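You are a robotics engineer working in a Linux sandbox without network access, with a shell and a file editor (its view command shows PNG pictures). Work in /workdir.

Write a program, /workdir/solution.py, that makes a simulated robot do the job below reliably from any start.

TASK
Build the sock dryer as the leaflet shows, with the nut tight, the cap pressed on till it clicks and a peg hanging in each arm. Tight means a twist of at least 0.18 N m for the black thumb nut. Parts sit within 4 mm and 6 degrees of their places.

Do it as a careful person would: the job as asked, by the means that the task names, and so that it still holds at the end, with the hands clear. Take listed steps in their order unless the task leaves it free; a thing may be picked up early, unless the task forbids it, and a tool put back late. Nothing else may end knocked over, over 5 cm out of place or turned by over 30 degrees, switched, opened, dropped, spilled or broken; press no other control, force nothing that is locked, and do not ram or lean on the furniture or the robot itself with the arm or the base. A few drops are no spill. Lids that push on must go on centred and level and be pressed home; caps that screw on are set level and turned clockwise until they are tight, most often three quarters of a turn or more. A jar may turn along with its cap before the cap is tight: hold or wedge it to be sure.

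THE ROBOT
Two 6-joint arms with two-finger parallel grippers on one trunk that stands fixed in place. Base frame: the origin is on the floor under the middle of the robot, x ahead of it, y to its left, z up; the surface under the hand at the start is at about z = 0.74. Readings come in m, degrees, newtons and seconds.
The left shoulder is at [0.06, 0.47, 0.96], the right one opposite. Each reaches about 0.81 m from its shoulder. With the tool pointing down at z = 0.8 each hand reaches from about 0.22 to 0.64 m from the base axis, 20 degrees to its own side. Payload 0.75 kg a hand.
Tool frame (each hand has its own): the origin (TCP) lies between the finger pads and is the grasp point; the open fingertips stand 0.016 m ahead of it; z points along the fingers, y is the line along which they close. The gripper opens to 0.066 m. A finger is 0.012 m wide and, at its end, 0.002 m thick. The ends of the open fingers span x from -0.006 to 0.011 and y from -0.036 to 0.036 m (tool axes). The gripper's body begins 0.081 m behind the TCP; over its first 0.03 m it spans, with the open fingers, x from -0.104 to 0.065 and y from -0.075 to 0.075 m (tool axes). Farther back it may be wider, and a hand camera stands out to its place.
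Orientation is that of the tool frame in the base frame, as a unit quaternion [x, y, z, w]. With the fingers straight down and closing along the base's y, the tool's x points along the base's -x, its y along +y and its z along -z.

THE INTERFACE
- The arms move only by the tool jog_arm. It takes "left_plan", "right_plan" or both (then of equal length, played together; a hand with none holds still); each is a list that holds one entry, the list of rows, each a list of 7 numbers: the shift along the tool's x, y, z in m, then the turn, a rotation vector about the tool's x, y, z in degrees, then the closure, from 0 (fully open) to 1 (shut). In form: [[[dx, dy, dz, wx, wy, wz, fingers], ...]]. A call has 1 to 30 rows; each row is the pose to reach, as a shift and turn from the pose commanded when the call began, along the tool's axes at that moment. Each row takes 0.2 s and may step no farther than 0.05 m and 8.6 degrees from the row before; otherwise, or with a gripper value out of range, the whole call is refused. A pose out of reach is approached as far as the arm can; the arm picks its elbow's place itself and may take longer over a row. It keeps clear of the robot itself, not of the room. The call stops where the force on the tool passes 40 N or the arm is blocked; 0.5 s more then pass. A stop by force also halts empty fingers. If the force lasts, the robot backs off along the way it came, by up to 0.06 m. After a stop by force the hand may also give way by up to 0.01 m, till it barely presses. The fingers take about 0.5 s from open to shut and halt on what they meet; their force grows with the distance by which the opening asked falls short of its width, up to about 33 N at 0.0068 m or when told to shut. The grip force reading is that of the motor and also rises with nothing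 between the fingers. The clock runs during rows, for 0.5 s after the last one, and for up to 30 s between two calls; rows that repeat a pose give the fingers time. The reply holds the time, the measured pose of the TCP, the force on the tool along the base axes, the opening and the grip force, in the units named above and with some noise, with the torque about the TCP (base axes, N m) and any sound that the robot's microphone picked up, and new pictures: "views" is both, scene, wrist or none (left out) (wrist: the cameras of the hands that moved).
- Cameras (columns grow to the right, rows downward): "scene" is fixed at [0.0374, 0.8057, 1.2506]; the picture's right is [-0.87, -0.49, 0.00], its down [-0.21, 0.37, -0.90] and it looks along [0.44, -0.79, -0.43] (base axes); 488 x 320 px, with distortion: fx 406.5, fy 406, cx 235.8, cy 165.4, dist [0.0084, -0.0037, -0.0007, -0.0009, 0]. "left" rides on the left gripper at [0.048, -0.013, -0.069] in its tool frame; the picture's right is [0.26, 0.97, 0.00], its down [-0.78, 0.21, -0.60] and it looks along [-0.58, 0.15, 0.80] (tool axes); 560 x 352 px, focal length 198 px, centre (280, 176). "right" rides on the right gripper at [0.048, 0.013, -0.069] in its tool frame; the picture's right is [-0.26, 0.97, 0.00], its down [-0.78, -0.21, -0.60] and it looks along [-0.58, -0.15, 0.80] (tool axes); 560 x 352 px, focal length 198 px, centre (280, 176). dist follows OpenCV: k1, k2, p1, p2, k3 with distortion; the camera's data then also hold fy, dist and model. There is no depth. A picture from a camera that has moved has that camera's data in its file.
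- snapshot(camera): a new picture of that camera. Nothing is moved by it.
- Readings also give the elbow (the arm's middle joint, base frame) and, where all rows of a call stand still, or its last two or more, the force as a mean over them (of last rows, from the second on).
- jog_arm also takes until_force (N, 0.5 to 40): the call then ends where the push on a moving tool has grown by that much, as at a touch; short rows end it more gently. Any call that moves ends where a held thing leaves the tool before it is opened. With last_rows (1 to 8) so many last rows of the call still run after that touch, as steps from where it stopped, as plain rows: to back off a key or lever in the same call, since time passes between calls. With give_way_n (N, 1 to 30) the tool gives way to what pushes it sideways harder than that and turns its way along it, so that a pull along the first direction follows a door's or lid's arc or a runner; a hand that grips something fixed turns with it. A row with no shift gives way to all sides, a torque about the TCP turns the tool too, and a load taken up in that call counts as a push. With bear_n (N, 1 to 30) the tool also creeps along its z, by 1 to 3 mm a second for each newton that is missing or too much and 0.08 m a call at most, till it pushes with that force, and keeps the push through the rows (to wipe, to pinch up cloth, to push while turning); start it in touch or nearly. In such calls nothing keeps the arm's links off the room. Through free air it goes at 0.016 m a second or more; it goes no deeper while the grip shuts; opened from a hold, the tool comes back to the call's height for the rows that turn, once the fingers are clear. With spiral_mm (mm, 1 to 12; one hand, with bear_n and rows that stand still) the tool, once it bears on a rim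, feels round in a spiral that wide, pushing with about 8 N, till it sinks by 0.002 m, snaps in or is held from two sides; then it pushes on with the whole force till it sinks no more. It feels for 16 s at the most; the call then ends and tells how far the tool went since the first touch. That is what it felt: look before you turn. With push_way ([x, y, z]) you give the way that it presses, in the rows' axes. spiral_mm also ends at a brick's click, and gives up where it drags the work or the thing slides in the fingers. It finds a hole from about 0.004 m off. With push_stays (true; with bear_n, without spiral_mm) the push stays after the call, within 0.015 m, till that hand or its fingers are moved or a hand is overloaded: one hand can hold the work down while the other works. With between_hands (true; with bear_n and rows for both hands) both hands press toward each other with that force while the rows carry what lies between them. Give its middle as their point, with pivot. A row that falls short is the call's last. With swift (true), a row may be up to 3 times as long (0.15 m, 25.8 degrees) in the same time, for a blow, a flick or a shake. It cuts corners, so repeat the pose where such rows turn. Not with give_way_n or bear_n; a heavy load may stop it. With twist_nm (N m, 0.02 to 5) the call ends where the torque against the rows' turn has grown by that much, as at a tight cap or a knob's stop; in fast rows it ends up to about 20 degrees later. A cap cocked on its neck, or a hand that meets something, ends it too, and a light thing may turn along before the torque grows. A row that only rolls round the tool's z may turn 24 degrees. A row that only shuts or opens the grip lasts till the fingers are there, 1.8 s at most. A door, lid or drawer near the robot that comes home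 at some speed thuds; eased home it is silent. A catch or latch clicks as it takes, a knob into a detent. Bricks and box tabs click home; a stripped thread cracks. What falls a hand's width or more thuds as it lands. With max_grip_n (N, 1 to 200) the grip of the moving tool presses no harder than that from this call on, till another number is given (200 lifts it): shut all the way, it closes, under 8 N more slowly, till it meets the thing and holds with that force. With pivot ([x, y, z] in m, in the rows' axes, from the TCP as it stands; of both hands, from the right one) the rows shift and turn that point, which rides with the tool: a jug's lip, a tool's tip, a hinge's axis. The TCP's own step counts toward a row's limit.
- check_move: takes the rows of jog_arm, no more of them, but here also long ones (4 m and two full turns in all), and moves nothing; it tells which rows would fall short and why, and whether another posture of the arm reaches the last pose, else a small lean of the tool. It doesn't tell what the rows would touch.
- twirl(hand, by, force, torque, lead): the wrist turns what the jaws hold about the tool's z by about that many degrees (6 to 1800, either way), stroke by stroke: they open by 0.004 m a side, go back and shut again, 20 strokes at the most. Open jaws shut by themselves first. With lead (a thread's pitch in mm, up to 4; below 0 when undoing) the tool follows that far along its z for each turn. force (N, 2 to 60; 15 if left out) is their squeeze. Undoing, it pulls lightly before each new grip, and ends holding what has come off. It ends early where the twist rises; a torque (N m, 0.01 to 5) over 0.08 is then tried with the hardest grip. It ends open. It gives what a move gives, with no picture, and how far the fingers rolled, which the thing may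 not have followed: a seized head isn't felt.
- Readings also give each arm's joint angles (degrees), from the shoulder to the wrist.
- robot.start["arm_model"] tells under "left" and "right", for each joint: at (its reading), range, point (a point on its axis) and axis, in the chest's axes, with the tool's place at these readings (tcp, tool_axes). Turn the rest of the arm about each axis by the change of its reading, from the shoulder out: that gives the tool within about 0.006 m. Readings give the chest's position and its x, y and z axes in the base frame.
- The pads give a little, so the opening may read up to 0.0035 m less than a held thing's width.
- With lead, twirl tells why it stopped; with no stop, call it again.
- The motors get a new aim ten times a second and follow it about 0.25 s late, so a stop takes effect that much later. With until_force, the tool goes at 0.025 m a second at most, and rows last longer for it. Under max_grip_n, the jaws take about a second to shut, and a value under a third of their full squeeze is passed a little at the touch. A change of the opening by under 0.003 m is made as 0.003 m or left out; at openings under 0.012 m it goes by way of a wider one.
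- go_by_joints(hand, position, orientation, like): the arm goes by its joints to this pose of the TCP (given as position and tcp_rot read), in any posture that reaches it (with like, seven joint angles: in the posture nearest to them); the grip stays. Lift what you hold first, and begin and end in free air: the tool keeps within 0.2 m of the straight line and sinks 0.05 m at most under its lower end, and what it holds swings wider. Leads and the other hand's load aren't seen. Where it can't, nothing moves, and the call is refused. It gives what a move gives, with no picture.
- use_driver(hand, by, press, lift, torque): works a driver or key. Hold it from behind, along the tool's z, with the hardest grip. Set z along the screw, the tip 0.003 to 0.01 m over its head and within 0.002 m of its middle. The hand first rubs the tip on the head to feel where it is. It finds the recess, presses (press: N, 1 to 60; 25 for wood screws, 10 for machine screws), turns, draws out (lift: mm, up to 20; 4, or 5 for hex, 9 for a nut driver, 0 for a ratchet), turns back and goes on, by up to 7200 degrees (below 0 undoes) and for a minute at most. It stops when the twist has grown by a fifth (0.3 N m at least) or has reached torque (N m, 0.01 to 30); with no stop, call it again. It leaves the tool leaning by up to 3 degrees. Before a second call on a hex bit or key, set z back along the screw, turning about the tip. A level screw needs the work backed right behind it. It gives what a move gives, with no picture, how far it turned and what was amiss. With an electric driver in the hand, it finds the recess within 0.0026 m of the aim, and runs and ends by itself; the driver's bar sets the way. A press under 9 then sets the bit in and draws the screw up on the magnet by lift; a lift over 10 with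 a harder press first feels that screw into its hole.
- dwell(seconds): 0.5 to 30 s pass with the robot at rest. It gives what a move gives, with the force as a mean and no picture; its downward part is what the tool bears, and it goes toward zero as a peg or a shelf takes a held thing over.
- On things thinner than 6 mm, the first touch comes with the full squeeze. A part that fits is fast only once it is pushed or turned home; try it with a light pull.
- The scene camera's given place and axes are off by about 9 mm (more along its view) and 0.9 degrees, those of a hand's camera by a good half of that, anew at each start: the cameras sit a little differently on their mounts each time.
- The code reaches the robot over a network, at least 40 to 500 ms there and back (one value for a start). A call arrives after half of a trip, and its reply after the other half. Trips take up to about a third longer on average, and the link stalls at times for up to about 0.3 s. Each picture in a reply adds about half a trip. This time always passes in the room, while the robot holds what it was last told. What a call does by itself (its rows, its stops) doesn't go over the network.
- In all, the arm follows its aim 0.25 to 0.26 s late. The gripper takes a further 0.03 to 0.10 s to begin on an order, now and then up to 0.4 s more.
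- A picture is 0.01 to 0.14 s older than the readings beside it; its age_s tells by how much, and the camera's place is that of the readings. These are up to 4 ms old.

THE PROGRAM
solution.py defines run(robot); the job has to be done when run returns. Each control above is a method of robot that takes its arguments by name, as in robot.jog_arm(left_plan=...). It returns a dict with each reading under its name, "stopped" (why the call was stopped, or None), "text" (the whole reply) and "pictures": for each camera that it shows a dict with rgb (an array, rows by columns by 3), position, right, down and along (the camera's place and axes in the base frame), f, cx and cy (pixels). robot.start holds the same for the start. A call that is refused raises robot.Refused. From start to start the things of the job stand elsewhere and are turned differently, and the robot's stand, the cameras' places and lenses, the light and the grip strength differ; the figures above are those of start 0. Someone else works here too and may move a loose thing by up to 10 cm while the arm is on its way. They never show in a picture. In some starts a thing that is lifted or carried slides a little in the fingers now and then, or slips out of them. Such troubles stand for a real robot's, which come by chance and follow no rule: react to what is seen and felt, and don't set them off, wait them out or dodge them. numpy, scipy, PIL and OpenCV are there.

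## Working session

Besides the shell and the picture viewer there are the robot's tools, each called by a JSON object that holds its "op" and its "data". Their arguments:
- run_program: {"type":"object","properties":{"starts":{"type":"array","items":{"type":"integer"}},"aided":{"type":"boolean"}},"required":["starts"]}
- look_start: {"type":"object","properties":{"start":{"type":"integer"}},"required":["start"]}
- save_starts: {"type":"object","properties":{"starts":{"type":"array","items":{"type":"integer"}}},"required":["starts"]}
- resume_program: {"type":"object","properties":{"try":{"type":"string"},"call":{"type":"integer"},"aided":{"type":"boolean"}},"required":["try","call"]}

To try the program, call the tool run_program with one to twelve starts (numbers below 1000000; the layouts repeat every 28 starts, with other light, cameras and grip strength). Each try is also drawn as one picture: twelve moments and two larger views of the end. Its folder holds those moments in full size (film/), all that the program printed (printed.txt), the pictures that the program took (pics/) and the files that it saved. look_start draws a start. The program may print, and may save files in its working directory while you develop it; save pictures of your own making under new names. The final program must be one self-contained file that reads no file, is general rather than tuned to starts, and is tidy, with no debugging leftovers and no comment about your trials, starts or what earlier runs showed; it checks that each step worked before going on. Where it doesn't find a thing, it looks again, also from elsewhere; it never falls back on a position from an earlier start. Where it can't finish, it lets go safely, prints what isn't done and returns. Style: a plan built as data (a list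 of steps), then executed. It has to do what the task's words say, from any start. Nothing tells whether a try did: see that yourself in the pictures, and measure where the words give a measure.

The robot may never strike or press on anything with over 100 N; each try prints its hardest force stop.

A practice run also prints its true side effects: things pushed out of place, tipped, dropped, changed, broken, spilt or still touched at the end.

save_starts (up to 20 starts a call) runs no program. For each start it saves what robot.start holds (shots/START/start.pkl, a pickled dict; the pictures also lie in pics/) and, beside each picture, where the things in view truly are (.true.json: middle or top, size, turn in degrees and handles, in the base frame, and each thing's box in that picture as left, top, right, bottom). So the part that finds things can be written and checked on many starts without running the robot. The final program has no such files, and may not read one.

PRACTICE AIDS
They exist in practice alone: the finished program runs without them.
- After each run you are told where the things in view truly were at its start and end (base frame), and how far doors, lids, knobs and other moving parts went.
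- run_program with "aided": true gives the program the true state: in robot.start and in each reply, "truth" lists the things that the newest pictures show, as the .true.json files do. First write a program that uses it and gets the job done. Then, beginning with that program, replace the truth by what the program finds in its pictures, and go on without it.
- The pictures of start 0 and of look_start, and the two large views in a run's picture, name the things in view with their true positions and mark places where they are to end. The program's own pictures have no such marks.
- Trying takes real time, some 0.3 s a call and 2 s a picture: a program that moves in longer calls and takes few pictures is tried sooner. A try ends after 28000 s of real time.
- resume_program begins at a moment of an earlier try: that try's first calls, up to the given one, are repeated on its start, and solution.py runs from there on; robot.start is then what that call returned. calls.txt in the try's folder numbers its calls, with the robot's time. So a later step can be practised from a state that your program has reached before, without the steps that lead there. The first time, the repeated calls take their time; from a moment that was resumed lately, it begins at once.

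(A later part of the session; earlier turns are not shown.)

```bash
cd /workdir; cat src/i_build.py src/j_plan.py; cat dev.py s7.py mk.py
```

```text
# ---------------------------------------------------------------- handling parts

HOVER = 0.015
TIGHT, NUT_SEAT, NUT_GRIP = 0.24, 0.9495, 0.0035


def nose(kind):
    """The point of a part that enters first."""
    return np.array([TENON * (kind == 'arm'), 0, SHAPES[kind].corners[:, 2].min()])


def offset(part, goal):
    """Where a part's nose is from that of a goal pose, and by how much the part leans."""
    return (part.T - goal.T)[:3] @ [*nose(part.kind), 1], np.arccos(min(abs(part.T[:3, 2] @ goal.T[:3, 2]), 1))


def tool_over(arm, goal, height):
    """The tool pose that holds the part at a height over its goal."""
    return at(z=height) @ goal.T @ inv(arm.held.local)


class Builder(Workplace):
    """Picks parts up, passes them on and puts them in their seats."""

    def lose(self, part, reason):
        self.loose = [thing for thing in self.loose if thing is not part]
        self.placed = {name: thing for name, thing in self.placed.items() if thing is not part}
        self.vanished = part.ride(None)
        raise Setback(f'the {part.kind} {reason}')

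    def close_in(self, arm, part, aim, grasp, width, gap):
        """Moves in on a part and grips it. Tells whether it is held."""
        arm.way_out = arm.T
        arm.fingers(gap)
        arm.settle(backed(aim, 0.025), 0.002, 2)
        arm.settle(aim, 0.0012, 4)
        return arm.take(part, aim, grasp, width)

    def pick(self, part, arm, q, aim, grasp, width, gap):
        self.park(arm.other)
        self.travel_near(arm, q, backed(arm.tool(q)))
        self.open_up(arm)
        expected = part.T
        self.sight(self.snap(arm), part, resting_play(part))
        if part.rating < 0.55:
            self.lose(part, 'is not where it was')
        if not near(expected, part.T, 0.012, 12):
            return
        if not self.close_in(arm, part, part.T @ aim, grasp, width, gap):
            self.lose(part, 'is not between the fingers')
        self.loose.remove(part)
        arm.way_out = at(z=PICK_LIFT) @ arm.T
        arm.glide(arm.way_out)

    def inspect(self, holder):
        """Measures with both cameras how the part sits in the hand. Tells whether it was seen well."""
        self.sight(self.snap(holder, holder.other), holder.held, gripped_play(holder))
        return holder.held.rating > 0.6

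    def hand_over(self, giver, grasp, width):
        taker, part = giver.other, giver.held
        offer, take = meeting(self.space(), giver, grasp, width) or (None, None)
        self.park(taker)
        self.travel(giver, offer)
        self.travel_near(taker, take, taker.tool(take) @ at(z=-0.05))
        self.open_up(taker)
        expected = part.local
        if not self.inspect(giver):
            self.set_down(giver)
        if not near(expected, part.local, 0.006, 10):
            return
        if not self.close_in(taker, part, part.T @ grasp, grasp, width, opening(width)):
            raise Setback(f'the {taker.side} hand missed the {part.kind}')
        giver.held, taker.way_out, giver.way_out = None, None, giver.T @ at(z=-0.05)
        giver.fingers(opening(giver.grip))
        giver.glide(giver.way_out)
        self.open_up(giver)
        self.inspect(taker)

    def set_down(self, arm):
        """Lays the held part on the board, to be found and picked up afresh."""
        self.park(arm.other)
        q = spare_place(self.space(arm), arm)
        self.travel(arm, None if q is None else arm.line(q, [at(z=0.05) @ arm.tool(q)])[-1])
        arm.way_out = arm.T
        arm.follow(arm.line(arm.q, [arm.tool(q)]))
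        self.lose(arm.release(opening(arm.grip)), 'needs a new grip')

    def fetch(self, step, seat):
        """Gets a part into a hand that can put it in its seat. Gives that arm, its posture there and the part's pose."""
        for _ in range(8):
            chooser = Chooser(self.space(), self.arms, step.kind, seat.T, step.depth + HOVER)
            arm = next((arm for arm in self.arms if arm.held), None)
            if not arm:
                parts = [part for part in self.loose if part.kind == step.kind]
                pick = chooser.from_table(parts) or chooser.from_table(parts, daring=True)
                if not pick:
                    self.loose = [part for part in self.loose if part.kind != step.kind]
                    raise Setback(f'no {step.kind} can be taken')
                self.pick(*pick)
            elif not (move := chooser.from_hand(arm)):
                self.set_down(arm)
            elif move[0]:
                self.hand_over(arm, *move[1])
            else:
                return arm, *move[1]
        raise Setback(f'the {step.kind} does not come to hand')

    def line_up(self, arm, q, goal, depth, afresh):
        """Holds the part just over the mouth of its seat, with the other hand watching."""
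        mouth, watcher, expected = (at(z=depth + 0.004) @ goal.T @ [*nose(arm.held.kind), 1])[:3], arm.other, arm.held.local
        sweep = [arm.points(p, OPEN) for p in arm.line(q, [backed(arm.tool(q)), arm.tool(q), at(z=depth) @ arm.tool(q)], 0.04)]
        cameras, misses = [(arm.T @ arm.mount)[:3, 3]], 0
        for _ in range(6):
            if afresh:
                self.view(watcher, mouth, 0.11, 25, cameras, sweep)
                cameras.append((watcher.T @ watcher.mount)[:3, 3])
            afresh = not self.inspect(arm)
            misses += afresh
            if misses == 3:
                arm.glide(arm.way_out)
                self.set_down(arm)
            if not afresh:
                if not near(expected, arm.held.local, 0.006, 8):
                    raise Setback(f'the {arm.held.kind} has shifted in the hand')
                shift, lean = offset(arm.held, goal)
                arm.settle(tool_over(arm, goal, depth + 0.004), 0.0006, 4)
                if norm((shift - [0, 0, depth + 0.004]) * [1, 1, 0.5]) < 0.002 and lean < 3 * DEG:
                    break

    def rub(self, arm, goal, aside):
        """Sweeps the part's nose over the mouth under a light push, the way that the arm is soft, on lines to either side."""
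        middle = tool_over(arm, goal, offset(arm.held, goal)[0][2] - 0.005)
        outward = unit((goal.place - arm.shoulder[:3, 3]) * [1, 1, 0])
        point = (middle @ arm.held.local @ [*nose(arm.held.kind), 1])[:3]
        arm.glide(*[at(*out * aside * outward + across * 0.006 * np.cross(outward, [0, 0, 1])) @ about(point, turn(2, 40 * aside * out * across)) @ middle
                    for out, across in ((1, 0), (1, 1), (1, -1), (-1, -1), (-1, 1), (-1, 0))], step=0.003)

    def lower(self, arm, goal, depth, stop):
        """Lowers the part to a height over its goal; where it catches, feels round for the way in. Tells whether it got there."""
        part, stalls, height = arm.held, 0, offset(arm.held, goal)[0][2]
        while height > stop + (0.003 if stalls else 0.001) and stalls < 5:
            if stalls > 1:
                self.rub(arm, goal, 0.0008 * stalls - 0.0012)
            else:
                guided = goal.place[2] + height + nose(part.kind)[2] < HEXAGON_TOP - 0.008 and depth - height > 0.008
                arm.glide(tool_over(arm, goal, max(height - (0.015 if guided else 0.007 if stalls else 0.005), stop - 0.003)), step=0.004)
            shift, _ = offset(part, goal)
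            sank, height = shift[2] < height - 0.001, shift[2]
            if stalls > 1 and sank:
                part.local = inv(arm.T) @ at(*-shift[:2]) @ part.T
            stalls = 0 if sank else stalls + 1
        self.relax(arm)
        return stalls < 5

    def relax(self, arm):
        arm.push([arm.T], PAD, [np.zeros(3)])

    def press(self, arm):
        """Pushes the held part down, harder and harder, till it clicks."""
        tool, point = arm.T, carry(arm.held.local, nose(arm.held.kind)[None])[0]
        for force in (7, 10, 13, 16, 19, 22):
            if arm.heard_click() or not arm.push([tool] * 3, point, [(0, 0, -force)] * 3):
                break
        self.relax(arm)
        if not arm.heard_click():
            raise Setback(f'the {arm.held.kind} does not click')

    def accept(self, step, part, goal):
        """Counts a part as placed if it was seen in its seat, and heard to click where it has to."""
        shift, lean = offset(part, goal)
        if self.arms[0].heard_click() if step.snap else part.rating > 0.5 and norm(shift) < 0.0035 and lean < 10 * DEG:
            part.ride(goal.base)
            part.home = goal.local
            if step.kind != 'peg':
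                part.local = part.home = step.seat
            self.placed[step.name] = part
        return step.name in self.placed

    def look_at_seat(self, step, seat):
        """Looks for a part that has left the hand in its seat, or caught above it."""
        pictures = []
        for arm in self.arms:
            self.park(arm.other)
            if self.view(arm, seat.place + [0, 0, step.depth / 2], 0.14 + step.depth / 3, 40):
                pictures += self.snap(arm)
        heights, yaws = grid(np.arange(0, step.depth + 0.004, 0.005), [0, 45, 90, 135] if step.kind == 'peg' else [0])
        part = Thing(step.kind, seat.local, seat.base)
        self.sight(pictures, part, 2 * seated_play(part), at(z=heights) @ seat.local @ turn(2, yaws * DEG))
        if not self.accept(step, part, seat) and part.rating > 0.7:
            self.loose.append(part.ride(None))

    def install(self, step):
        """Puts a part in its seat."""
        seat = Body(step.seat, self.placed.get(step.base, self.stand))
        if self.vanished and norm((self.vanished.place - seat.place)[:2]) < 0.04:
            self.look_at_seat(step, seat)
        if self.missing(step.kind):
            self.look_for(step.kind)
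        self.vanished = None
        if step.name in self.placed:
            return
        arm, q, goal = self.fetch(step, seat)
        stop = goal[2, 3] - seat.place[2]
        goal = Body(at(z=-stop) @ goal).ride(seat.base)
        self.park(arm.other)
        self.travel_near(arm, q, tool_over(arm, goal, step.depth + HOVER))
        arm.way_out, arm.sounds, arm.other.sounds = arm.T, '', ''
        for attempt in range(4):
            self.line_up(arm, q, goal, step.depth, afresh=attempt % 2 == 0)
            down = self.lower(arm, goal, step.depth, stop + step.snap)
            if step.snap and arm.heard_click() or down and (not self.inspect(arm) or offset(arm.held, goal)[0][2] < stop + step.snap + 0.004):
                break
            arm.glide(at(z=step.depth + 0.005 - offset(arm.held, goal)[0][2]) @ arm.T)
        else:
            raise Setback(f'the {step.kind} does not go in')
        if step.snap:
            self.press(arm)
        arm.way_out = backed(arm.T)
        part = arm.release(opening(arm.grip, RELEASE_ROOM))
        arm.glide(arm.way_out)
        self.open_up(arm)
        part.base, part.local = goal.base, goal.local
        self.sight(self.snap(arm, arm.other), part, 2 * seated_play(part))
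        if not self.accept(step, part, goal):
            self.lose(part, 'is not seen in its seat')

    def brace(self, arm, q):
        """Holds the stand down with the shut fingers."""
        if q is None:
            raise Setback(f'the {arm.side} hand cannot hold the stand')
        self.travel_near(arm, q, backed(arm.tool(q)))
        self.open_up(arm)
        on_stand = inv(self.stand.T) @ arm.tool(q)
        self.sight(self.snap(arm))
        arm.way_out = arm.T
        arm.fingers(0.001)
        arm.settle(self.stand.T @ on_stand, 0.0015)
        for sink in (0.004, 0.008):
            arm.glide(at(z=-sink) @ self.stand.T @ on_stand)
        arm.push([arm.T] * 3, PAD + [0, 0, 0.005], [(0, 0, -16)] * 3)

    def wind(self, arm, nut, path, twists):
        """Turns the gripped nut along a swing, in smaller steps once it resists, and notes the twists. Tells whether it is tight."""
        done, rise = 0, 0
        while done < len(path) - 1:
            last = min(done + (1 if rise > 0.08 else 5), len(path) - 1)
            arm.go(path[last:done:-3][::-1])
            twists.append(arm.twist(nut.place))
            done, idle = last, np.clip(np.median(twists), 0.03, 0.12)
            rise = twists[-1] - idle
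            DEBUG(self, arm, done, rise)
            if rise > TIGHT or len(twists) > 12 and min(twists[-12:]) - idle > TIGHT - 0.04:
                arm.call('dwell', seconds=0.5)
                if arm.twist(nut.place) > TIGHT - 0.01:
                    return True
        return False

    def tighten(self, step):
        """Turns the nut down in swings of the hand, while the other hand holds the stand."""
        nut, space, choices = self.placed[step.base], self.space(), []
        for arm in self.arms:
            cost, swing = swings(space, arm, (*nut.place[:2], NUT_SEAT + NUT_GRIP))
            if swing:
                other_cost, q = bracing(space.plus(*[arm.points(q, OPEN) for q in swing[0][::2]]), arm.other, self.stand.T)
                choices.append((cost + other_cost, arm, swing, q))
        if not choices:
            raise Setback('no hand can swing round the nut')
        cost, arm, (path, headings, tilt, roll), q = min(choices, key=lambda choice: choice[0])
        self.park(arm)
        self.brace(arm.other, q)
        self.travel_near(arm, path[0], backed(arm.tool(path[0])))
        arm.way_out, twists = arm.T, []
        for stroke in range(int(10 * 360 / np.ptp(headings))):
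            if stroke % 2 == 0:
                self.open_up(arm)
                self.sight(self.snap(arm), nut, spread(nut, at(*nut.place), (0.3, 0.3, 1.5), (0.5, 0.5, 1)))
                arm.fingers(0.044)
            path = arm.trace(tool_at(at(*nut.place) @ at(z=NUT_GRIP), np.arange(headings[0], headings[-1] - 1, -2.5), tilt, roll), path[0])
            if path is None:
                raise Setback('the hand cannot swing round the nut')
            arm.go(path[:np.argmin(norm(path - arm.q)) + 1:3][::-1])
            arm.fingers(0.02)
            tight = self.wind(arm, nut, path, twists)
            self.relax(arm)
            arm.fingers(0.044)
            if tight:
                break
        arm.way_out = backed(arm.T)
        self.recover()
        if not tight:
            raise Setback('the nut does not get tight')
        nut.local = nut.home = at(z=NUT_SEAT)

    def recover(self):
        """Gets both hands out of any tight place, the empty ones first."""
        for arm in sorted(self.arms, key=lambda arm: bool(arm.held)):
            self.vanished, arm.lost = arm.lost or self.vanished, None
            way_out, arm.way_out = arm.way_out, None
            if not arm.held and arm.closure == 1:
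                arm.fingers(arm.width + 0.012)
            if arm.held:
                arm.held.base = arm
            if way_out is not None:
                arm.glide(way_out)
                self.open_up(arm)


# ---------------------------------------------------------------- the job

# A seat is a pose on the part that an earlier step (base) has placed, or on the stand. The part slides into it by a depth,
# and the last bit (snap) only under a firm push.
Step = namedtuple('Step', 'name action kind base seat depth snap', defaults=(None, None, None, 0, 0))
ARM_ANGLES = (30, 330, 90, 270, 150, 210)


def on_mast(name, kind, height, yaw=0, snap=0):
    return Step(name, Builder.install, kind, None, at(z=height) @ turn(2, yaw * DEG), MAST_TOP - height - nose(kind)[2], snap)


PLAN = [
    Step('find the parts', lambda builder, step: builder.survey()),
    on_mast('dish', 'dish', 0.790),
    on_mast('lower sleeve', 'sleeve', 0.832),
    on_mast('upper sleeve', 'sleeve', 0.874),
    on_mast('hub', 'hub', 0.9067, yaw=30),
    *[Step(f'arm {k + 1}', Builder.install, 'arm', 'hub', turn(2, (angle - 30) * DEG) @ at(SOCKET - TENON, 0, 0.0086), 0.0176)
      for k, angle in enumerate(ARM_ANGLES)],
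    on_mast('disc', 'disc', 0.9362),
    on_mast('nut', 'nut', 0.957),
    Step('tighten the nut', Builder.tighten, 'nut', 'nut'),
    on_mast('cap', 'cap', 0.9725, snap=0.0015),
    *[Step(f'peg {k + 1}', Builder.install, 'peg', f'arm {k + 1}', at(RING, 0, -0.002), 0.048) for k in range(6)],
]


def attempt(builder, step, tries=12):
    """Carries out a step, beginning again after each setback. Tells whether it was done."""
    for _ in range(tries):
        try:
            builder.recover()
            step.action(builder, step)
            return True
        except Setback as setback:
            print(f'{step.name}: {setback}')
    return False


def clear_hands(builder, step):
    for arm in builder.arms:
        if arm.held:
            builder.set_down(arm)
    for arm in builder.arms:
        builder.park(arm)


def run(robot):
    builder = Builder(robot)
    for index, step in enumerate(PLAN):
        if not attempt(builder, step):
            print('Not done:', ', '.join(step.name for step in PLAN[index:]))
            break
    else:
        print('The sock dryer is built.')
    if not attempt(builder, Step('clear the hands', clear_hands)):
        print('Not done: clear the hands')


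import pickle, time, traceback, os, io, base64
np.set_printoptions(precision=3, suppress=True, linewidth=200)
LOG = None
def say(*a):
    print(*a, file=LOG, flush=True) if LOG else print(*a)
class Rec:
    def __init__(s, robot, n0=0): s.r, s.start, s.Refused, s.log, s.n, s.t = robot, robot.start, robot.Refused, [], n0, 0
    def __getattr__(s, name):
        if name.startswith('__'): raise AttributeError(name)
        def f(**kw):
            r = getattr(s.r, name)(**kw); s.n += 1; s.t = r.get('time_s', s.t)
            s.log.append((s.n, name, kw, {k: ({c: {**p, 'rgb': cv2.imencode('.png', p['rgb'])[1]} for c, p in v.items()} if k == 'pictures' else v) for k, v in r.items()}))
            if r.get('stopped'): say('   STOP', s.n, name, r['stopped'])
            for k in r:
                if 'heard' in k or 'reach' in k: say('   NOTE', s.n, k, r[k])
            return r
        return f
def fmt(T): return np.round(six(T) / [.001, .001, .001, DEG, DEG, DEG], 1)
def overlay(p, things, free, sc=2):
    im = cv2.resize(np.clip(p.tones[..., ::-1], 0, 255).astype(np.uint8), None, fx=sc, fy=sc, interpolation=cv2.INTER_CUBIC)
    for t in things:
        for u in p.project(carry(t.T, p.outline(t, things)[:, :3]))[0]:
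            cv2.circle(im, tuple(np.round((u + .5) * sc - .5).astype(int)), 1, (0, 0, 255) if t is free else (0, 255, 0), -1)
    return im
def wrap_method(cls, name):
    def deco(f):
        old = getattr(cls, name); setattr(cls, name, lambda self, *a, **k: f(old, self, *a, **k))
    return deco
@wrap_method(Workplace, 'sight')
def _(old, self, pictures, part=None, *a, **k):
    T, S, t = part and part.T, self.stand.T, time.time()
    with open(f's{self.robot.n:04d}.pkl', 'wb') as f: Pk(f).dump(((self, part, a, [p.n for p in pictures]), self.robot.n))
    old(self, pictures, part, *a, **k)
    say('   sight', self.robot.n, f'{part.kind} {part.rating:.2f} {fmt(inv(T) @ part.T)}' if part else '', f'stand {self.stand.rating:.2f}', fmt(inv(self.layout) @ self.stand.T)[[0, 1, 5]],
        *[f'{p.arm.side[0]} {1000 * apart(p.T, p.home)[0]:.1f}' for p in pictures], f'{time.time() - t:.1f}s')
    things = list(dict.fromkeys([*self.things(), *[part] * bool(part)]))
    cv2.imwrite(f'o{self.robot.n:04d}.jpg', np.hstack([overlay(p, things, part) for p in pictures[:2]]), [cv2.IMWRITE_JPEG_QUALITY, 75])
@wrap_method(Picture, '__init__')
def _(old, self, arm, data): old(self, arm, data); self.n = arm.robot.n
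@wrap_method(Workplace, 'gather')
def _(old, self, pictures, kinds):
    with open(f'g{self.robot.n:04d}.pkl', 'wb') as f: Pk(f).dump(((self, list(kinds), [(p.n, p.T) for p in pictures]), self.robot.n))
    n = len(self.loose); old(self, pictures, kinds)
    say('   gather', self.robot.n, len(pictures), *[f'{t.kind}:{t.rating:.2f}' + (f'@{np.round(t.place, 3)} up {t.T[2, 2]:.1f}' if len(kinds) == 1 else '') for t in self.loose[n:]], 'missing', [k for k in COUNTS if self.missing(k)])
@wrap_method(Chooser, 'from_table')
def _(old, self, parts, **k):
    t = time.time(); c = old(self, parts, **k)
    if c: say(f'   pick {time.time() - t:.1f}s', c.arm.side, k, 'skew', round(apart(c.aim, c.grasp)[1] / DEG), 'w', c.width, round(c.opening, 3), 'part', np.round(c.part.place, 3), 'pad', np.round(carry(c.aim, PAD[None])[0], 3), 'z', np.round(c.arm.tool(c.q)[:3, 2], 2), 'q', np.round(c.q / DEG))
    return c
@wrap_method(Chooser, 'from_hand')
def _(old, self, arm):
    t = time.time(); c = old(self, arm)
    say(f'   from_hand {time.time() - t:.1f}s', arm.side, c and (c[0], (np.round(c[1][0] / DEG), np.round(c[1][1][2, 3], 3)) if not c[0] else (np.round(carry(c[1][0], PAD[None])[0], 3), c[1][1])))
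    return c
@wrap_method(Arm, 'take')
def _(old, self, part, aim, grasp, width):
    m = fmt(inv(self.T) @ aim); r = old(self, part, aim, grasp, width); say('   take', self.robot.n, self.side, r, width, self.width, m); return r
@wrap_method(Builder, 'rub')
def _(old, self, arm, goal, radius):
    a = offset(arm.held, goal)[0]; old(self, arm, goal, radius); say('   rub', self.robot.n, round(radius * 1000, 1), np.round(1000 * a, 1), np.round(1000 * offset(arm.held, goal)[0], 1))
@wrap_method(Builder, 'lower')
def _(old, self, arm, goal, *a):
    s = offset(arm.held, goal)[0]; r = old(self, arm, goal, *a); say('   lower', self.robot.n, r, np.round(1000 * s, 1), np.round(1000 * offset(arm.held, goal)[0], 1)); return r
@wrap_method(Builder, 'accept')
def _(old, self, step, part, goal):
    s, l = offset(part, goal); r = old(self, step, part, goal); say('   accept', r, np.round(1000 * s, 1), round(l / DEG, 1), round(part.rating, 2)); return r
class Pk(pickle.Pickler):
    def persistent_id(s, o):
        if isinstance(o, Rec): return ('robot',)
        if isinstance(o, Shape): return ('shape', next(k for k, v in SHAPES.items() if v is o))
        if isinstance(o, type) and globals().get(o.__name__) is o and o.__name__ in ('Builder', 'Arm', 'Thing', 'Body'): return ('class', o.__name__)
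def checkpoint(b, name):
    with open(f'ck_{name}.pkl', 'wb') as f: Pk(f).dump((b, b.robot.n))
    say('CK', name, 'call', b.robot.n, 't', round(b.robot.t), time.strftime('%H:%M:%S'))
def restore(data, rec):
    u = pickle.Unpickler(io.BytesIO(data)); u.persistent_load = lambda i: rec if i[0] == 'robot' else SHAPES[i[1]] if i[0] == 'shape' else globals()[i[1]]
    b, rec.n = u.load()
    return b
_print = print
def steps(b, first=0, last=99):
    for i, step in list(enumerate(PLAN))[first:last]:
        ok = attempt(b, step)
        checkpoint(b, f'{i:02d}')
        if not ok:
            print('FAILED', i, step.name)
            if i < 13: break
            attempt(b, Step('clear', clear_hands), 3)
    else: print('DONE', round(b.robot.t))
    attempt(b, Step('clear', clear_hands))
def run(robot):
    global LOG, print
    LOG = open('trace.txt', 'w')
    def print(*a, **k):
        _print(*a, **k)
        if 'file' not in k: _print('>>', rec.n, *a, file=LOG, flush=True)
    rec = Rec(robot)
    try:
        b = restore(base64.b64decode(RESUME), rec) if RESUME else Builder(rec)
        if RESUME: [a.read(robot.start) for a in b.arms]
        script(b)
    except Exception:
        print(traceback.format_exc(-4)[-1200:])
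    pickle.dump((rec.log, robot.start), open('log.pkl', 'wb'))
def DEBUG(b, arm, done, twist):
    r = b.robot.log[-1][3]
    say('   wind', b.robot.n, done, round(twist, 2), arm.torque, arm.force, arm.width, arm.other.force, [(t['centre'], t['yaw']) for t in r.get('truth', []) if 'nut' in t['name'] or 'hub' in t['name']])
def script(b): steps(b)
import sys,glob,base64
src=''.join(open(f).read() for f in sorted(glob.glob('src/[a-k]_*.py')))
res=base64.b64encode(open(sys.argv[2],'rb').read()).decode() if len(sys.argv)>2 else ''
open('solution.py','w').write(src+open('dev.py').read()+f'\nRESUME={res!r}\n'+open(sys.argv[1]).read())
compile(open('solution.py').read(),'solution.py','exec')
```

```bash
cd /workdir/runs; for s in 17 26 22 23 4 20; do echo == $s; ls 028_start$s | grep -v "^o0\|^s0\|^o1\|^s1\|^o2\|^s2" | tr '\n' ' '; echo; tail -c 600 028_start$s/printed.txt; echo; tail -n 3 028_start$s/trace.txt | cut -c1-220; ls -la --time-style=full-iso 028_start$s/trace.txt; done; dmesg 2>/dev/null | tail -5; du -sh /workdir/runs; df -h /workdir | tail -1
```

```text
== 17
calls.txt film film.png g0083.pkl pics printed.txt solution.py trace.txt 

-rw-r--r-- 1 agent agent 0 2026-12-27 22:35:58.525395591 +0000 028_start17/trace.txt
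== 26
calls.txt film film.png g0082.pkl pics printed.txt solution.py trace.txt 

-rw-r--r-- 1 agent agent 0 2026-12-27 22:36:00.189395661 +0000 028_start26/trace.txt
== 22
calls.txt film film.png g0082.pkl pics printed.txt solution.py trace.txt 

-rw-r--r-- 1 agent agent 0 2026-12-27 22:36:00.421395671 +0000 028_start22/trace.txt
== 23
calls.txt film film.png g0082.pkl pics printed.txt solution.py trace.txt 

-rw-r--r-- 1 agent agent 0 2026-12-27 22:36:00.169395661 +0000 028_start23/trace.txt
== 4
calls.txt ck_00.pkl ck_01.pkl ck_02.pkl ck_03.pkl film film.png g0082.pkl g0290.pkl g0323.pkl g0366.pkl g0410.pkl g0454.pkl g0478.pkl g0521.pkl g0556.pkl g0600.pkl g0635.pkl g0679.pkl g0716.pkl g0760.pkl g0795.pkl pics printed.txt solution.py trace.txt 
hub: the hub slipped out of the right hand
hub: the hub needs a new grip
hub: no hub can be taken
hub: no hub can be taken
hub: no hub can be taken
hub: the hub is not between the fingers
hub: no hub can be taken
hub: no hub can be taken
hub: no hub can be taken

   sight 795  stand 0.00 [-1.1  1.1  1.6] r 1.2 0.1s
   sight 795  stand 0.82 [-1.8  0.2  1.6] r 1.0 0.2s
   sight 795  stand 0.75 [-1.6 -0.2  1.5] r 0.6 0.1s
-rw-r--r-- 1 agent agent 13435 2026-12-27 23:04:11.729467008 +0000 028_start4/trace.txt
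== 20
calls.txt ck_00.pkl ck_01.pkl ck_02.pkl ck_03.pkl ck_04.pkl ck_05.pkl ck_06.pkl ck_07.pkl ck_08.pkl ck_09.pkl ck_10.pkl ck_11.pkl ck_12.pkl ck_13.pkl ck_14.pkl ck_15.pkl ck_16.pkl ck_17.pkl film film.png g0082.pkl g0506.pkl g0572.pkl g0673.pkl g1364.pkl g1380.pkl g1452.pkl g1476.pkl g1606.pkl g1643.pkl g1687.pkl g1723.pkl g1767.pkl g1803.pkl g1847.pkl g1863.pkl g1907.pkl g1942.pkl g1986.pkl g2022.pkl g2037.pkl g2081.pkl pics printed.txt solution.py trace.txt 
no free way for the left arm
tighten the nut: no free way for the left arm
cap: the cap has shifted in the hand
cap: the cap does not click
cap: the cap does not click
cap: the cap does not click
cap: the cap does not click
cap: the cap has shifted in the hand
peg 1: the peg is not between the fingers
peg 1: the peg is not where it was
peg 2: the peg is not between the fingers
peg 2: the peg is not between the fingers
peg 4: no peg can be taken
peg 4: no peg can be taken
peg 4: no peg can be taken
peg 4: the peg is not where it was
peg 4: no peg can be taken
peg 4: the peg is not where it was

   sight 2081  stand 0.83 [-3.4 -2.5 -0.6] r 0.9 0.2s
   sight 2081  stand 0.65 [-2.5 -2.7 -0.6] r 0.6 0.2s
   sight 2081  stand 0.00 [-2.5 -2.7 -0.6] r 0.6 0.1s
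-rw-r--r-- 1 agent agent 56745 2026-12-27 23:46:37.037574365 +0000 028_start20/trace.txt
3.5G	/workdir/runs
/dev/vda        252G  5.0G   77G   7% /
```

```bash
cd /workdir/runs; for s in 11 0 7 27; do echo == $s; grep "^CK" 028_start$s/trace.txt | awk '{printf "%s:%s/%s/%s ", $2,$4,$6,$7}'; echo; done; for s in 13 19; do echo == $s; grep "^CK" 028_start$s/trace.txt | awk '{printf "%s:%s/%s/%s ", $2,$4,$6,$7}'; echo; done
```

```text
== 11
00:82/147/22:43:00 01:138/259/22:44:34 02:191/348/22:45:47 03:366/687/22:51:40 04:411/767/22:52:47 05:522/978/22:55:35 06:578/1078/22:57:05 07:642/1197/22:58:46 08:701/1302/23:00:16 09:759/1408/23:01:46 10:817/1511/23:03:24 11:869/1602/23:04:57 12:917/1674/23:06:07 13:1248/2243/23:23:55 14:1286/2310/23:24:58 15:1336/2396/23:26:47 16:1459/2686/23:32:06 17:2164/4190/23:51:40 18:3123/6123/00:12:20 19:4085/8043/00:32:55 20:5037/9930/00:52:30 
== 0
00:82/134/22:43:12 01:149/260/22:44:49 02:212/349/22:46:03 03:270/435/22:47:05 04:316/507/22:48:02 05:428/730/22:51:26 06:491/836/22:52:52 07:552/950/22:54:27 08:594/1014/22:55:20 09:731/1276/22:59:04 10:818/1441/23:01:21 11:865/1511/23:02:26 12:905/1569/23:03:31 13:1231/2130/23:21:10 14:1231/2130/23:22:42 15:1231/2130/23:25:14 16:1231/2130/23:28:59 17:1231/2130/23:34:16 18:1231/2130/23:38:00 19:1231/2130/23:43:37 20:1231/2130/23:47:56 
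== 7
00:82/152/22:43:31 01:155/296/22:45:29 02:209/387/22:46:37 03:263/482/22:47:43 04:311/561/22:48:50 05:359/661/22:50:36 06:405/761/22:52:05 07:447/838/22:53:08 08:488/910/22:54:14 09:531/989/22:55:25 10:617/1172/22:58:08 11:663/1260/22:59:44 12:738/1418/23:02:49 13:740/1432/23:04:49 14:1133/2127/23:19:58 15:1304/2572/23:27:29 16:1346/2655/23:29:06 17:1413/2887/23:34:21 18:1413/2887/23:34:29 19:1413/2887/23:34:39 20:1413/2887/23:34:47 
== 27
00:82/145/22:43:20 01:146/269/22:45:06 02:224/378/22:46:31 03:283/468/22:47:39 04:332/539/22:48:38 05:394/652/22:50:20 06:435/724/22:51:17 07:475/791/22:52:09 08:533/890/22:53:33 09:624/1056/22:56:09 10:686/1159/22:57:44 11:740/1246/22:59:08 12:781/1311/23:00:08 13:1153/1953/23:21:04 14:1193/2020/23:22:15 15:1276/2191/23:24:52 16:1343/2322/23:27:01 17:1491/2823/23:38:27 18:1533/2899/23:39:42 19:1865/3727/23:51:56 20:1874/3810/23:58:15 
== 13
00:83/148/22:42:48 01:138/267/22:44:25 02:218/386/22:45:56 03:285/492/22:47:15 04:349/597/22:48:46 05:420/728/22:50:38 06:514/906/22:52:56 07:564/994/22:54:12 08:621/1089/22:55:39 09:698/1233/22:57:57 10:760/1369/23:00:28 11:808/1450/23:01:36 12:1297/2384/23:11:24 
== 19
00:83/168/22:43:24 01:149/311/22:45:04 02:218/427/22:46:44 03:274/526/22:47:54 04:371/752/22:52:00 05:1376/3239/23:53:01 
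```

```bash
cd /workdir/runs; grep -v "   wind\|   take" 028_start11/trace.txt | sed -n '/CK 12/,$p' | grep -v "sight [0-9]*  stand" | cut -c1-200 | head -120
```

```text
CK 12 call 917 t 1674 23:06:07
   sight 930 nut 0.78 [ 0.4 -0.2 -0.3 -0.1 -0.3 -0.2] stand 0.71 [-1.7 -0.2  0.2] r 0.1 0.4s
   sight 960 nut 0.80 [-0.3  0.4 -0.4  0.2  0.1  0. ] stand 0.80 [-1.2 -0.1  0.2] r 0.4 0.4s
   sight 990 nut 0.80 [ 0.7 -0.1 -0.3  0.2  0.2 -0. ] stand 0.79 [-0.3 -0.4  0. ] r 1.2 0.3s
   sight 1021 nut 0.82 [-1.2  0.  -0.7  0.   0.3 -0.3] stand 0.79 [-1.5 -1.2 -0.5] r 1.1 0.1s
   sight 1051 nut 0.83 [-0.1 -1.3 -0.9  0.1  0.4 -0.2] stand 0.70 [-1.8 -2.3 -0.7] r 0.4 0.1s
   sight 1081 nut 0.82 [-0.3  0.1 -0.8  0.2  0.1 -1.1] stand 0.78 [-2.2 -3.  -1.8] r 0.6 0.2s
   sight 1111 nut 0.87 [ 0.1  0.1 -0.8  0.1 -0.1 -0.9] stand 0.69 [-2.1 -3.2 -2.6] r 0.6 0.2s
   sight 1141 nut 0.82 [-0.2 -0.1 -0.7 -0.1  0.2  0.4] stand 0.77 [-2.2 -3.5 -2.3] r 0.3 0.2s
   sight 1171 nut 0.86 [ 0.3 -1.  -1.7 -0.3 -0.2 -0.1] stand 0.72 [-2.4 -3.8 -2.5] r 0.6 0.2s
   sight 1201 nut 0.80 [-0.3  0.1 -0.3  0.2 -0.1 -0.6] stand 0.72 [-2.3 -3.8 -3. ] r 0.5 0.2s
CK 13 call 1248 t 2243 23:23:55
   pick 4.1s right {} skew 0 w 0.017 0.033 part [ 0.496 -0.259  0.759] pad [-0.     0.     0.001] z [ 0.68  0.37 -0.63] q [ 33.  34. 127.   4. -32.  -9.]
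   sight 1252 cap 0.80 [-0.4 -0.1  0.4 -0.4 -0.4  0.1] stand 0.69 [-2.8 -5.5 -4.3] r 0.4 0.7s
   from_hand 0.1s right (0, (array([ 26.,  23.,  87.,  47.,  56., -90.]), np.float64(0.973)))
   sight 1263 cap 0.77 [-0.2  0.6  0.6 -1.3 -0.3 -0. ] stand 0.72 [-2.4 -2.8 -5. ] r 0.7 l 0.8 0.6s
   sight 1270 cap 0.77 [ 0.8 -0.1  0.3 -0.1 -0.2 -0. ] stand 0.72 [-2.9 -1.6 -5.5] r 0.9 l 0.1 1.0s
   lower 1274 True [ 0.2  0.3 13.4] [ 0.5 -1.2  1.4]
   sight 1277 cap 0.78 [-0.8 -0.1 -0.5  0.4  0.4  0.2] stand 0.84 [-3.6 -0.7 -5.7] r 0.6 l 0.5 0.8s
   NOTE 1279 heard snap
   sight 1286 cap 0.70 [ 0.8 -0.1 -0.6 -0.6  0.7 -0.5] stand 0.81 [-3.6 -0.1 -6.2] r 0.7 l 0.4 1.0s
   accept True [-0.3 -0.4 -0.6] 0.9 0.7
CK 14 call 1286 t 2310 23:24:58
   pick 8.7s right {} skew 0 w 0.022 0.038 part [ 0.604 -0.545  0.789] pad [0.    0.    0.024] z [-0.06  0.68 -0.73] q [ -20.   51.   64.   32.   85. -126.]
   sight 1291 peg 0.75 [ 1.1 -0.5  0.  -1.3 -4.  -1.6] stand 0.64 [-3.3 -1.6 -6. ] r 1.3 0.6s
   from_hand 0.2s right (0, (array([ 30.,  39.,  63.,  32.,  46., -58.]), np.float64(0.928)))
   sight 1303 peg 0.78 [ 1.6 -0.2  0.9  0.9  0.7  1.5] stand 0.61 [-1.3  0.1 -6. ] r 4.1 l 3.2 1.4s
   sight 1310 peg 0.78 [ 1.   0.1 -0.5  0.1  0.7  0.7] stand 0.61 [-1.   0.5 -6.2] r 0.9 l 0.5 1.2s
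   rub 1318 0.4 [ 2.6  2.4 49.1] [-2.4  2.8 46.3]
   lower 1327 True [-0.1 -0.3 51.6] [-0.4  1.4 15.2]
   sight 1330 peg 0.61 [ 1.7  2.3 -0.5 -0.5  1.5 -2.9] stand 0.55 [-0.5  1.2 -6.2] r 1.7 l 1.5 0.6s
   sight 1336 peg 0.84 [ 1.9  3.1  1.7  0.5 -0.6 -2.7] stand 0.60 [-0.   1.3 -5.9] r 1.8 l 0.7 1.1s
   accept True [-1.5  0.9  0.3] 1.0 0.84
CK 15 call 1336 t 2396 23:26:47
   pick 26.2s right {} skew 0 w 0.022 0.038 part [ 0.587 -0.309  0.789] pad [-0.     0.     0.024] z [-0.02  0.26 -0.97] q [ 16.  41.  75.  10.  61. -84.]
   sight 1341 peg 0.78 [-0.2 -0.6 -0.2 -1.4  0.7 -0. ] stand 0.75 [-1.4 -0.  -5.1] r 1.5 0.2s
>> 1347 peg 2: the peg is not between the fingers
   gather 1362 4 missing ['peg']
   pick 15.2s right {} skew 0 w 0.022 0.038 part [ 0.597 -0.45   0.789] pad [0.    0.    0.024] z [-0.03  0.26 -0.96] q [  -0.   39.   78.   10.   65. -105.]
   sight 1366 peg 0.80 [-0.2 -0.6 -0.4 -1.   0.3 -1.2] stand 0.80 [-1.6 -0.7 -6.4] r 1.3 0.3s
   from_hand 0.4s right (0, (array([ 31.,  43.,  46., -10.,  80.,   3.]), np.float64(0.916)))
   STOP 1373 jog_arm stopped in row 9 (right hand): the held thing left the tool; the commanded pose is now the measured one
   NOTE 1373 heard thud
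>> 1373 peg 2: the peg slipped out of the right hand
   gather 1389 4 missing ['peg']
   pick 28.3s right {} skew 0 w 0.022 0.038 part [ 0.594 -0.403  0.789] pad [-0.     0.     0.024] z [ 0.02 -0.25 -0.97] q [ 17.  42.  73. -22.  70. -72.]
   sight 1393 peg 0.62 [ 1.4 -1.3 -0.1 -2.9 -2.1 -6.6] stand 0.81 [-1.3 -0.2 -6.2] r 0.4 0.4s
>> 1398 peg 2: the peg is not between the fingers
   gather 1413 4 missing ['peg']
   pick 11.5s right {} skew 0 w 0.022 0.038 part [ 0.601 -0.497  0.789] pad [-0.     0.     0.024] z [ 0.06 -0.25 -0.97] q [  7.  38.  82. -24.  61. -86.]
   sight 1416 peg 0.77 [ 1.  -1.2 -0.2 -1.6 -2.1  0.8] stand 0.82 [-1.7 -3.  -5.5] r 0.4 0.4s
   from_hand 0.6s right (0, (array([ 28.,  38.,  55.,  -2.,  74., 158.]), np.float64(0.919)))
   sight 1431 peg 0.70 [-2.7  1.8  0.2  2.4  3.2  0.6] stand 0.68 [-1.2 -2.2 -5.7] r 1.0 l 1.2 2.3s
   sight 1438 peg 0.76 [-0.3 -0.2 -0.  -0.3 -0.1 -2.1] stand 0.80 [-0.8 -2.9 -5.3] r 0.4 l 0.4 2.0s
   lower 1450 True [-0.2 -0.4 51.9] [-0.   0.3  3.7]
   sight 1453 peg 0.82 [ 0.  -0.1  0.2  0.3 -0.  -0.7] stand 0.76 [-0.7 -3.1 -5.3] r 0.4 l 0.3 0.3s
   sight 1459 peg 0.87 [  0.3   0.5  -0.1   1.9  -0.9 -14.4] stand 0.78 [-0.5 -3.8 -5.6] r 0.5 l 0.2 0.3s
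   accept True [ 1.3 -1.   0.5] 2.0 0.87
CK 16 call 1459 t 2686 23:32:06
   pick 16.6s right {} skew 0 w 0.022 0.038 part [ 0.59  -0.356  0.789] pad [0.    0.    0.024] z [-0.03  0.5  -0.87] q [   5.   41.   79.   27.   63. -106.]
   sight 1465 peg 0.84 [ 0.1 -0.5  0.4 -1.6 -2.  -2.1] stand 0.73 [-0.9 -4.6 -5.7] r 0.7 0.4s
>> 1470 peg 3: the peg is not between the fingers
   gather 1486 4 missing ['peg']
   gather 1530 18 missing ['peg']
   gather 1565 29 missing ['peg']
>> 1565 peg 3: no peg can be taken
   gather 1609 14 missing ['peg']
   gather 1644 25 missing ['peg']
>> 1644 peg 3: no peg can be taken
   gather 1688 14 missing ['peg']
   gather 1723 25 missing ['peg']
>> 1723 peg 3: no peg can be taken
   gather 1767 14 missing ['peg']
   gather 1802 25 missing ['peg']
>> 1802 peg 3: no peg can be taken
   gather 1846 14 missing ['peg']
   gather 1881 25 missing ['peg']
>> 1881 peg 3: no peg can be taken
   gather 1926 14 missing ['peg']
   gather 1961 25 missing ['peg']
>> 1961 peg 3: no peg can be taken
   gather 2005 14 missing ['peg']
   gather 2040 25 missing ['peg']
>> 2040 peg 3: no peg can be taken
   gather 2084 14 missing ['peg']
   gather 2119 25 peg:0.63@[ 0.209 -0.214  0.735] up 0.1 peg:0.61@[ 0.224 -0.209  0.747] up -0.0 missing ['peg']
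   pick 15.7s right {'daring': True} skew 2 w 0.022 0.031 part [ 0.224 -0.209  0.747] pad [0.002 0.003 0.022] z [-0.24 -0.08 -0.97] q [ 55.  29. 115.   5.  49.  69.]
   sight 2122 peg 0.09 [ 3.2 -1.   1.9 -1.7 -5.6  0.2] stand 0.25 [-2.9 -3.7 -7.9] r 2.1 0.3s
>> 2122 peg 3: the peg is not where it was
   gather 2134 4 peg:0.61@[ 0.657 -0.306  0.757] up -0.2 peg:0.59@[ 0.646 -0.302  0.762] up 0.1 peg:0.60@[ 0.635 -0.297  0.766] up 0.1 missing []
   pick 18.5s right {'daring': True} skew 26 w 0.022 0.056 part [ 0.635 -0.297  0.766] pad [0.002 0.001 0.023] z [ 0.35  0.36 -0.87] q [ 17.  45.  82.  20.  29. 136.]
   sight 2137 peg 0.17 [-4.8  6.9  7.8 18.3 13.3  5.3] stand 0.78 [-3.2 -4.4 -8. ] r 0.7 0.3s
>> 2137 peg 3: the peg is not where it was
   gather 2149 4 missing ['peg']
   pick 12.7s right {'daring': True} skew 5 w 0.022 0.034 part [ 0.646 -0.302  0.762] pad [0.    0.    0.025] z [ 0.31 -0.   -0.95] q [ 23.  52.  66. -18.  47. 149.]
   sight 2152 peg 0.25 [-3.8  9.6 -7.2  6.4 11.3  4.7] stand 0.72 [-4.7 -4.6 -8.4] r 1.3 0.3s
>> 2152 peg 3: the peg is not where it was
   gather 2164 4 missing ['peg']
>> 2164 peg 3: no peg can be taken
CK 17 call 2164 t 4190 23:51:40
>> 2164 FAILED 17 peg 3
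   gather 2208 14 missing ['peg']
   gather 2243 25 missing ['peg']
>> 2243 peg 4: no peg can be taken
   gather 2287 14 missing ['peg']
   gather 2322 25 missing ['peg']
>> 2322 peg 4: no peg can be taken
   gather 2366 14 missing ['peg']
   gather 2402 25 missing ['peg']
>> 2402 peg 4: no peg can be taken
   gather 2446 14 missing ['peg']
   gather 2481 25 missing ['peg']
>> 2481 peg 4: no peg can be taken
   gather 2525 14 missing ['peg']
   gather 2561 25 missing ['peg']
>> 2561 peg 4: no peg can be taken
   gather 2605 14 missing ['peg']
   gather 2641 25 missing ['peg']
>> 2641 peg 4: no peg can be taken
   gather 2685 14 missing ['peg']
```

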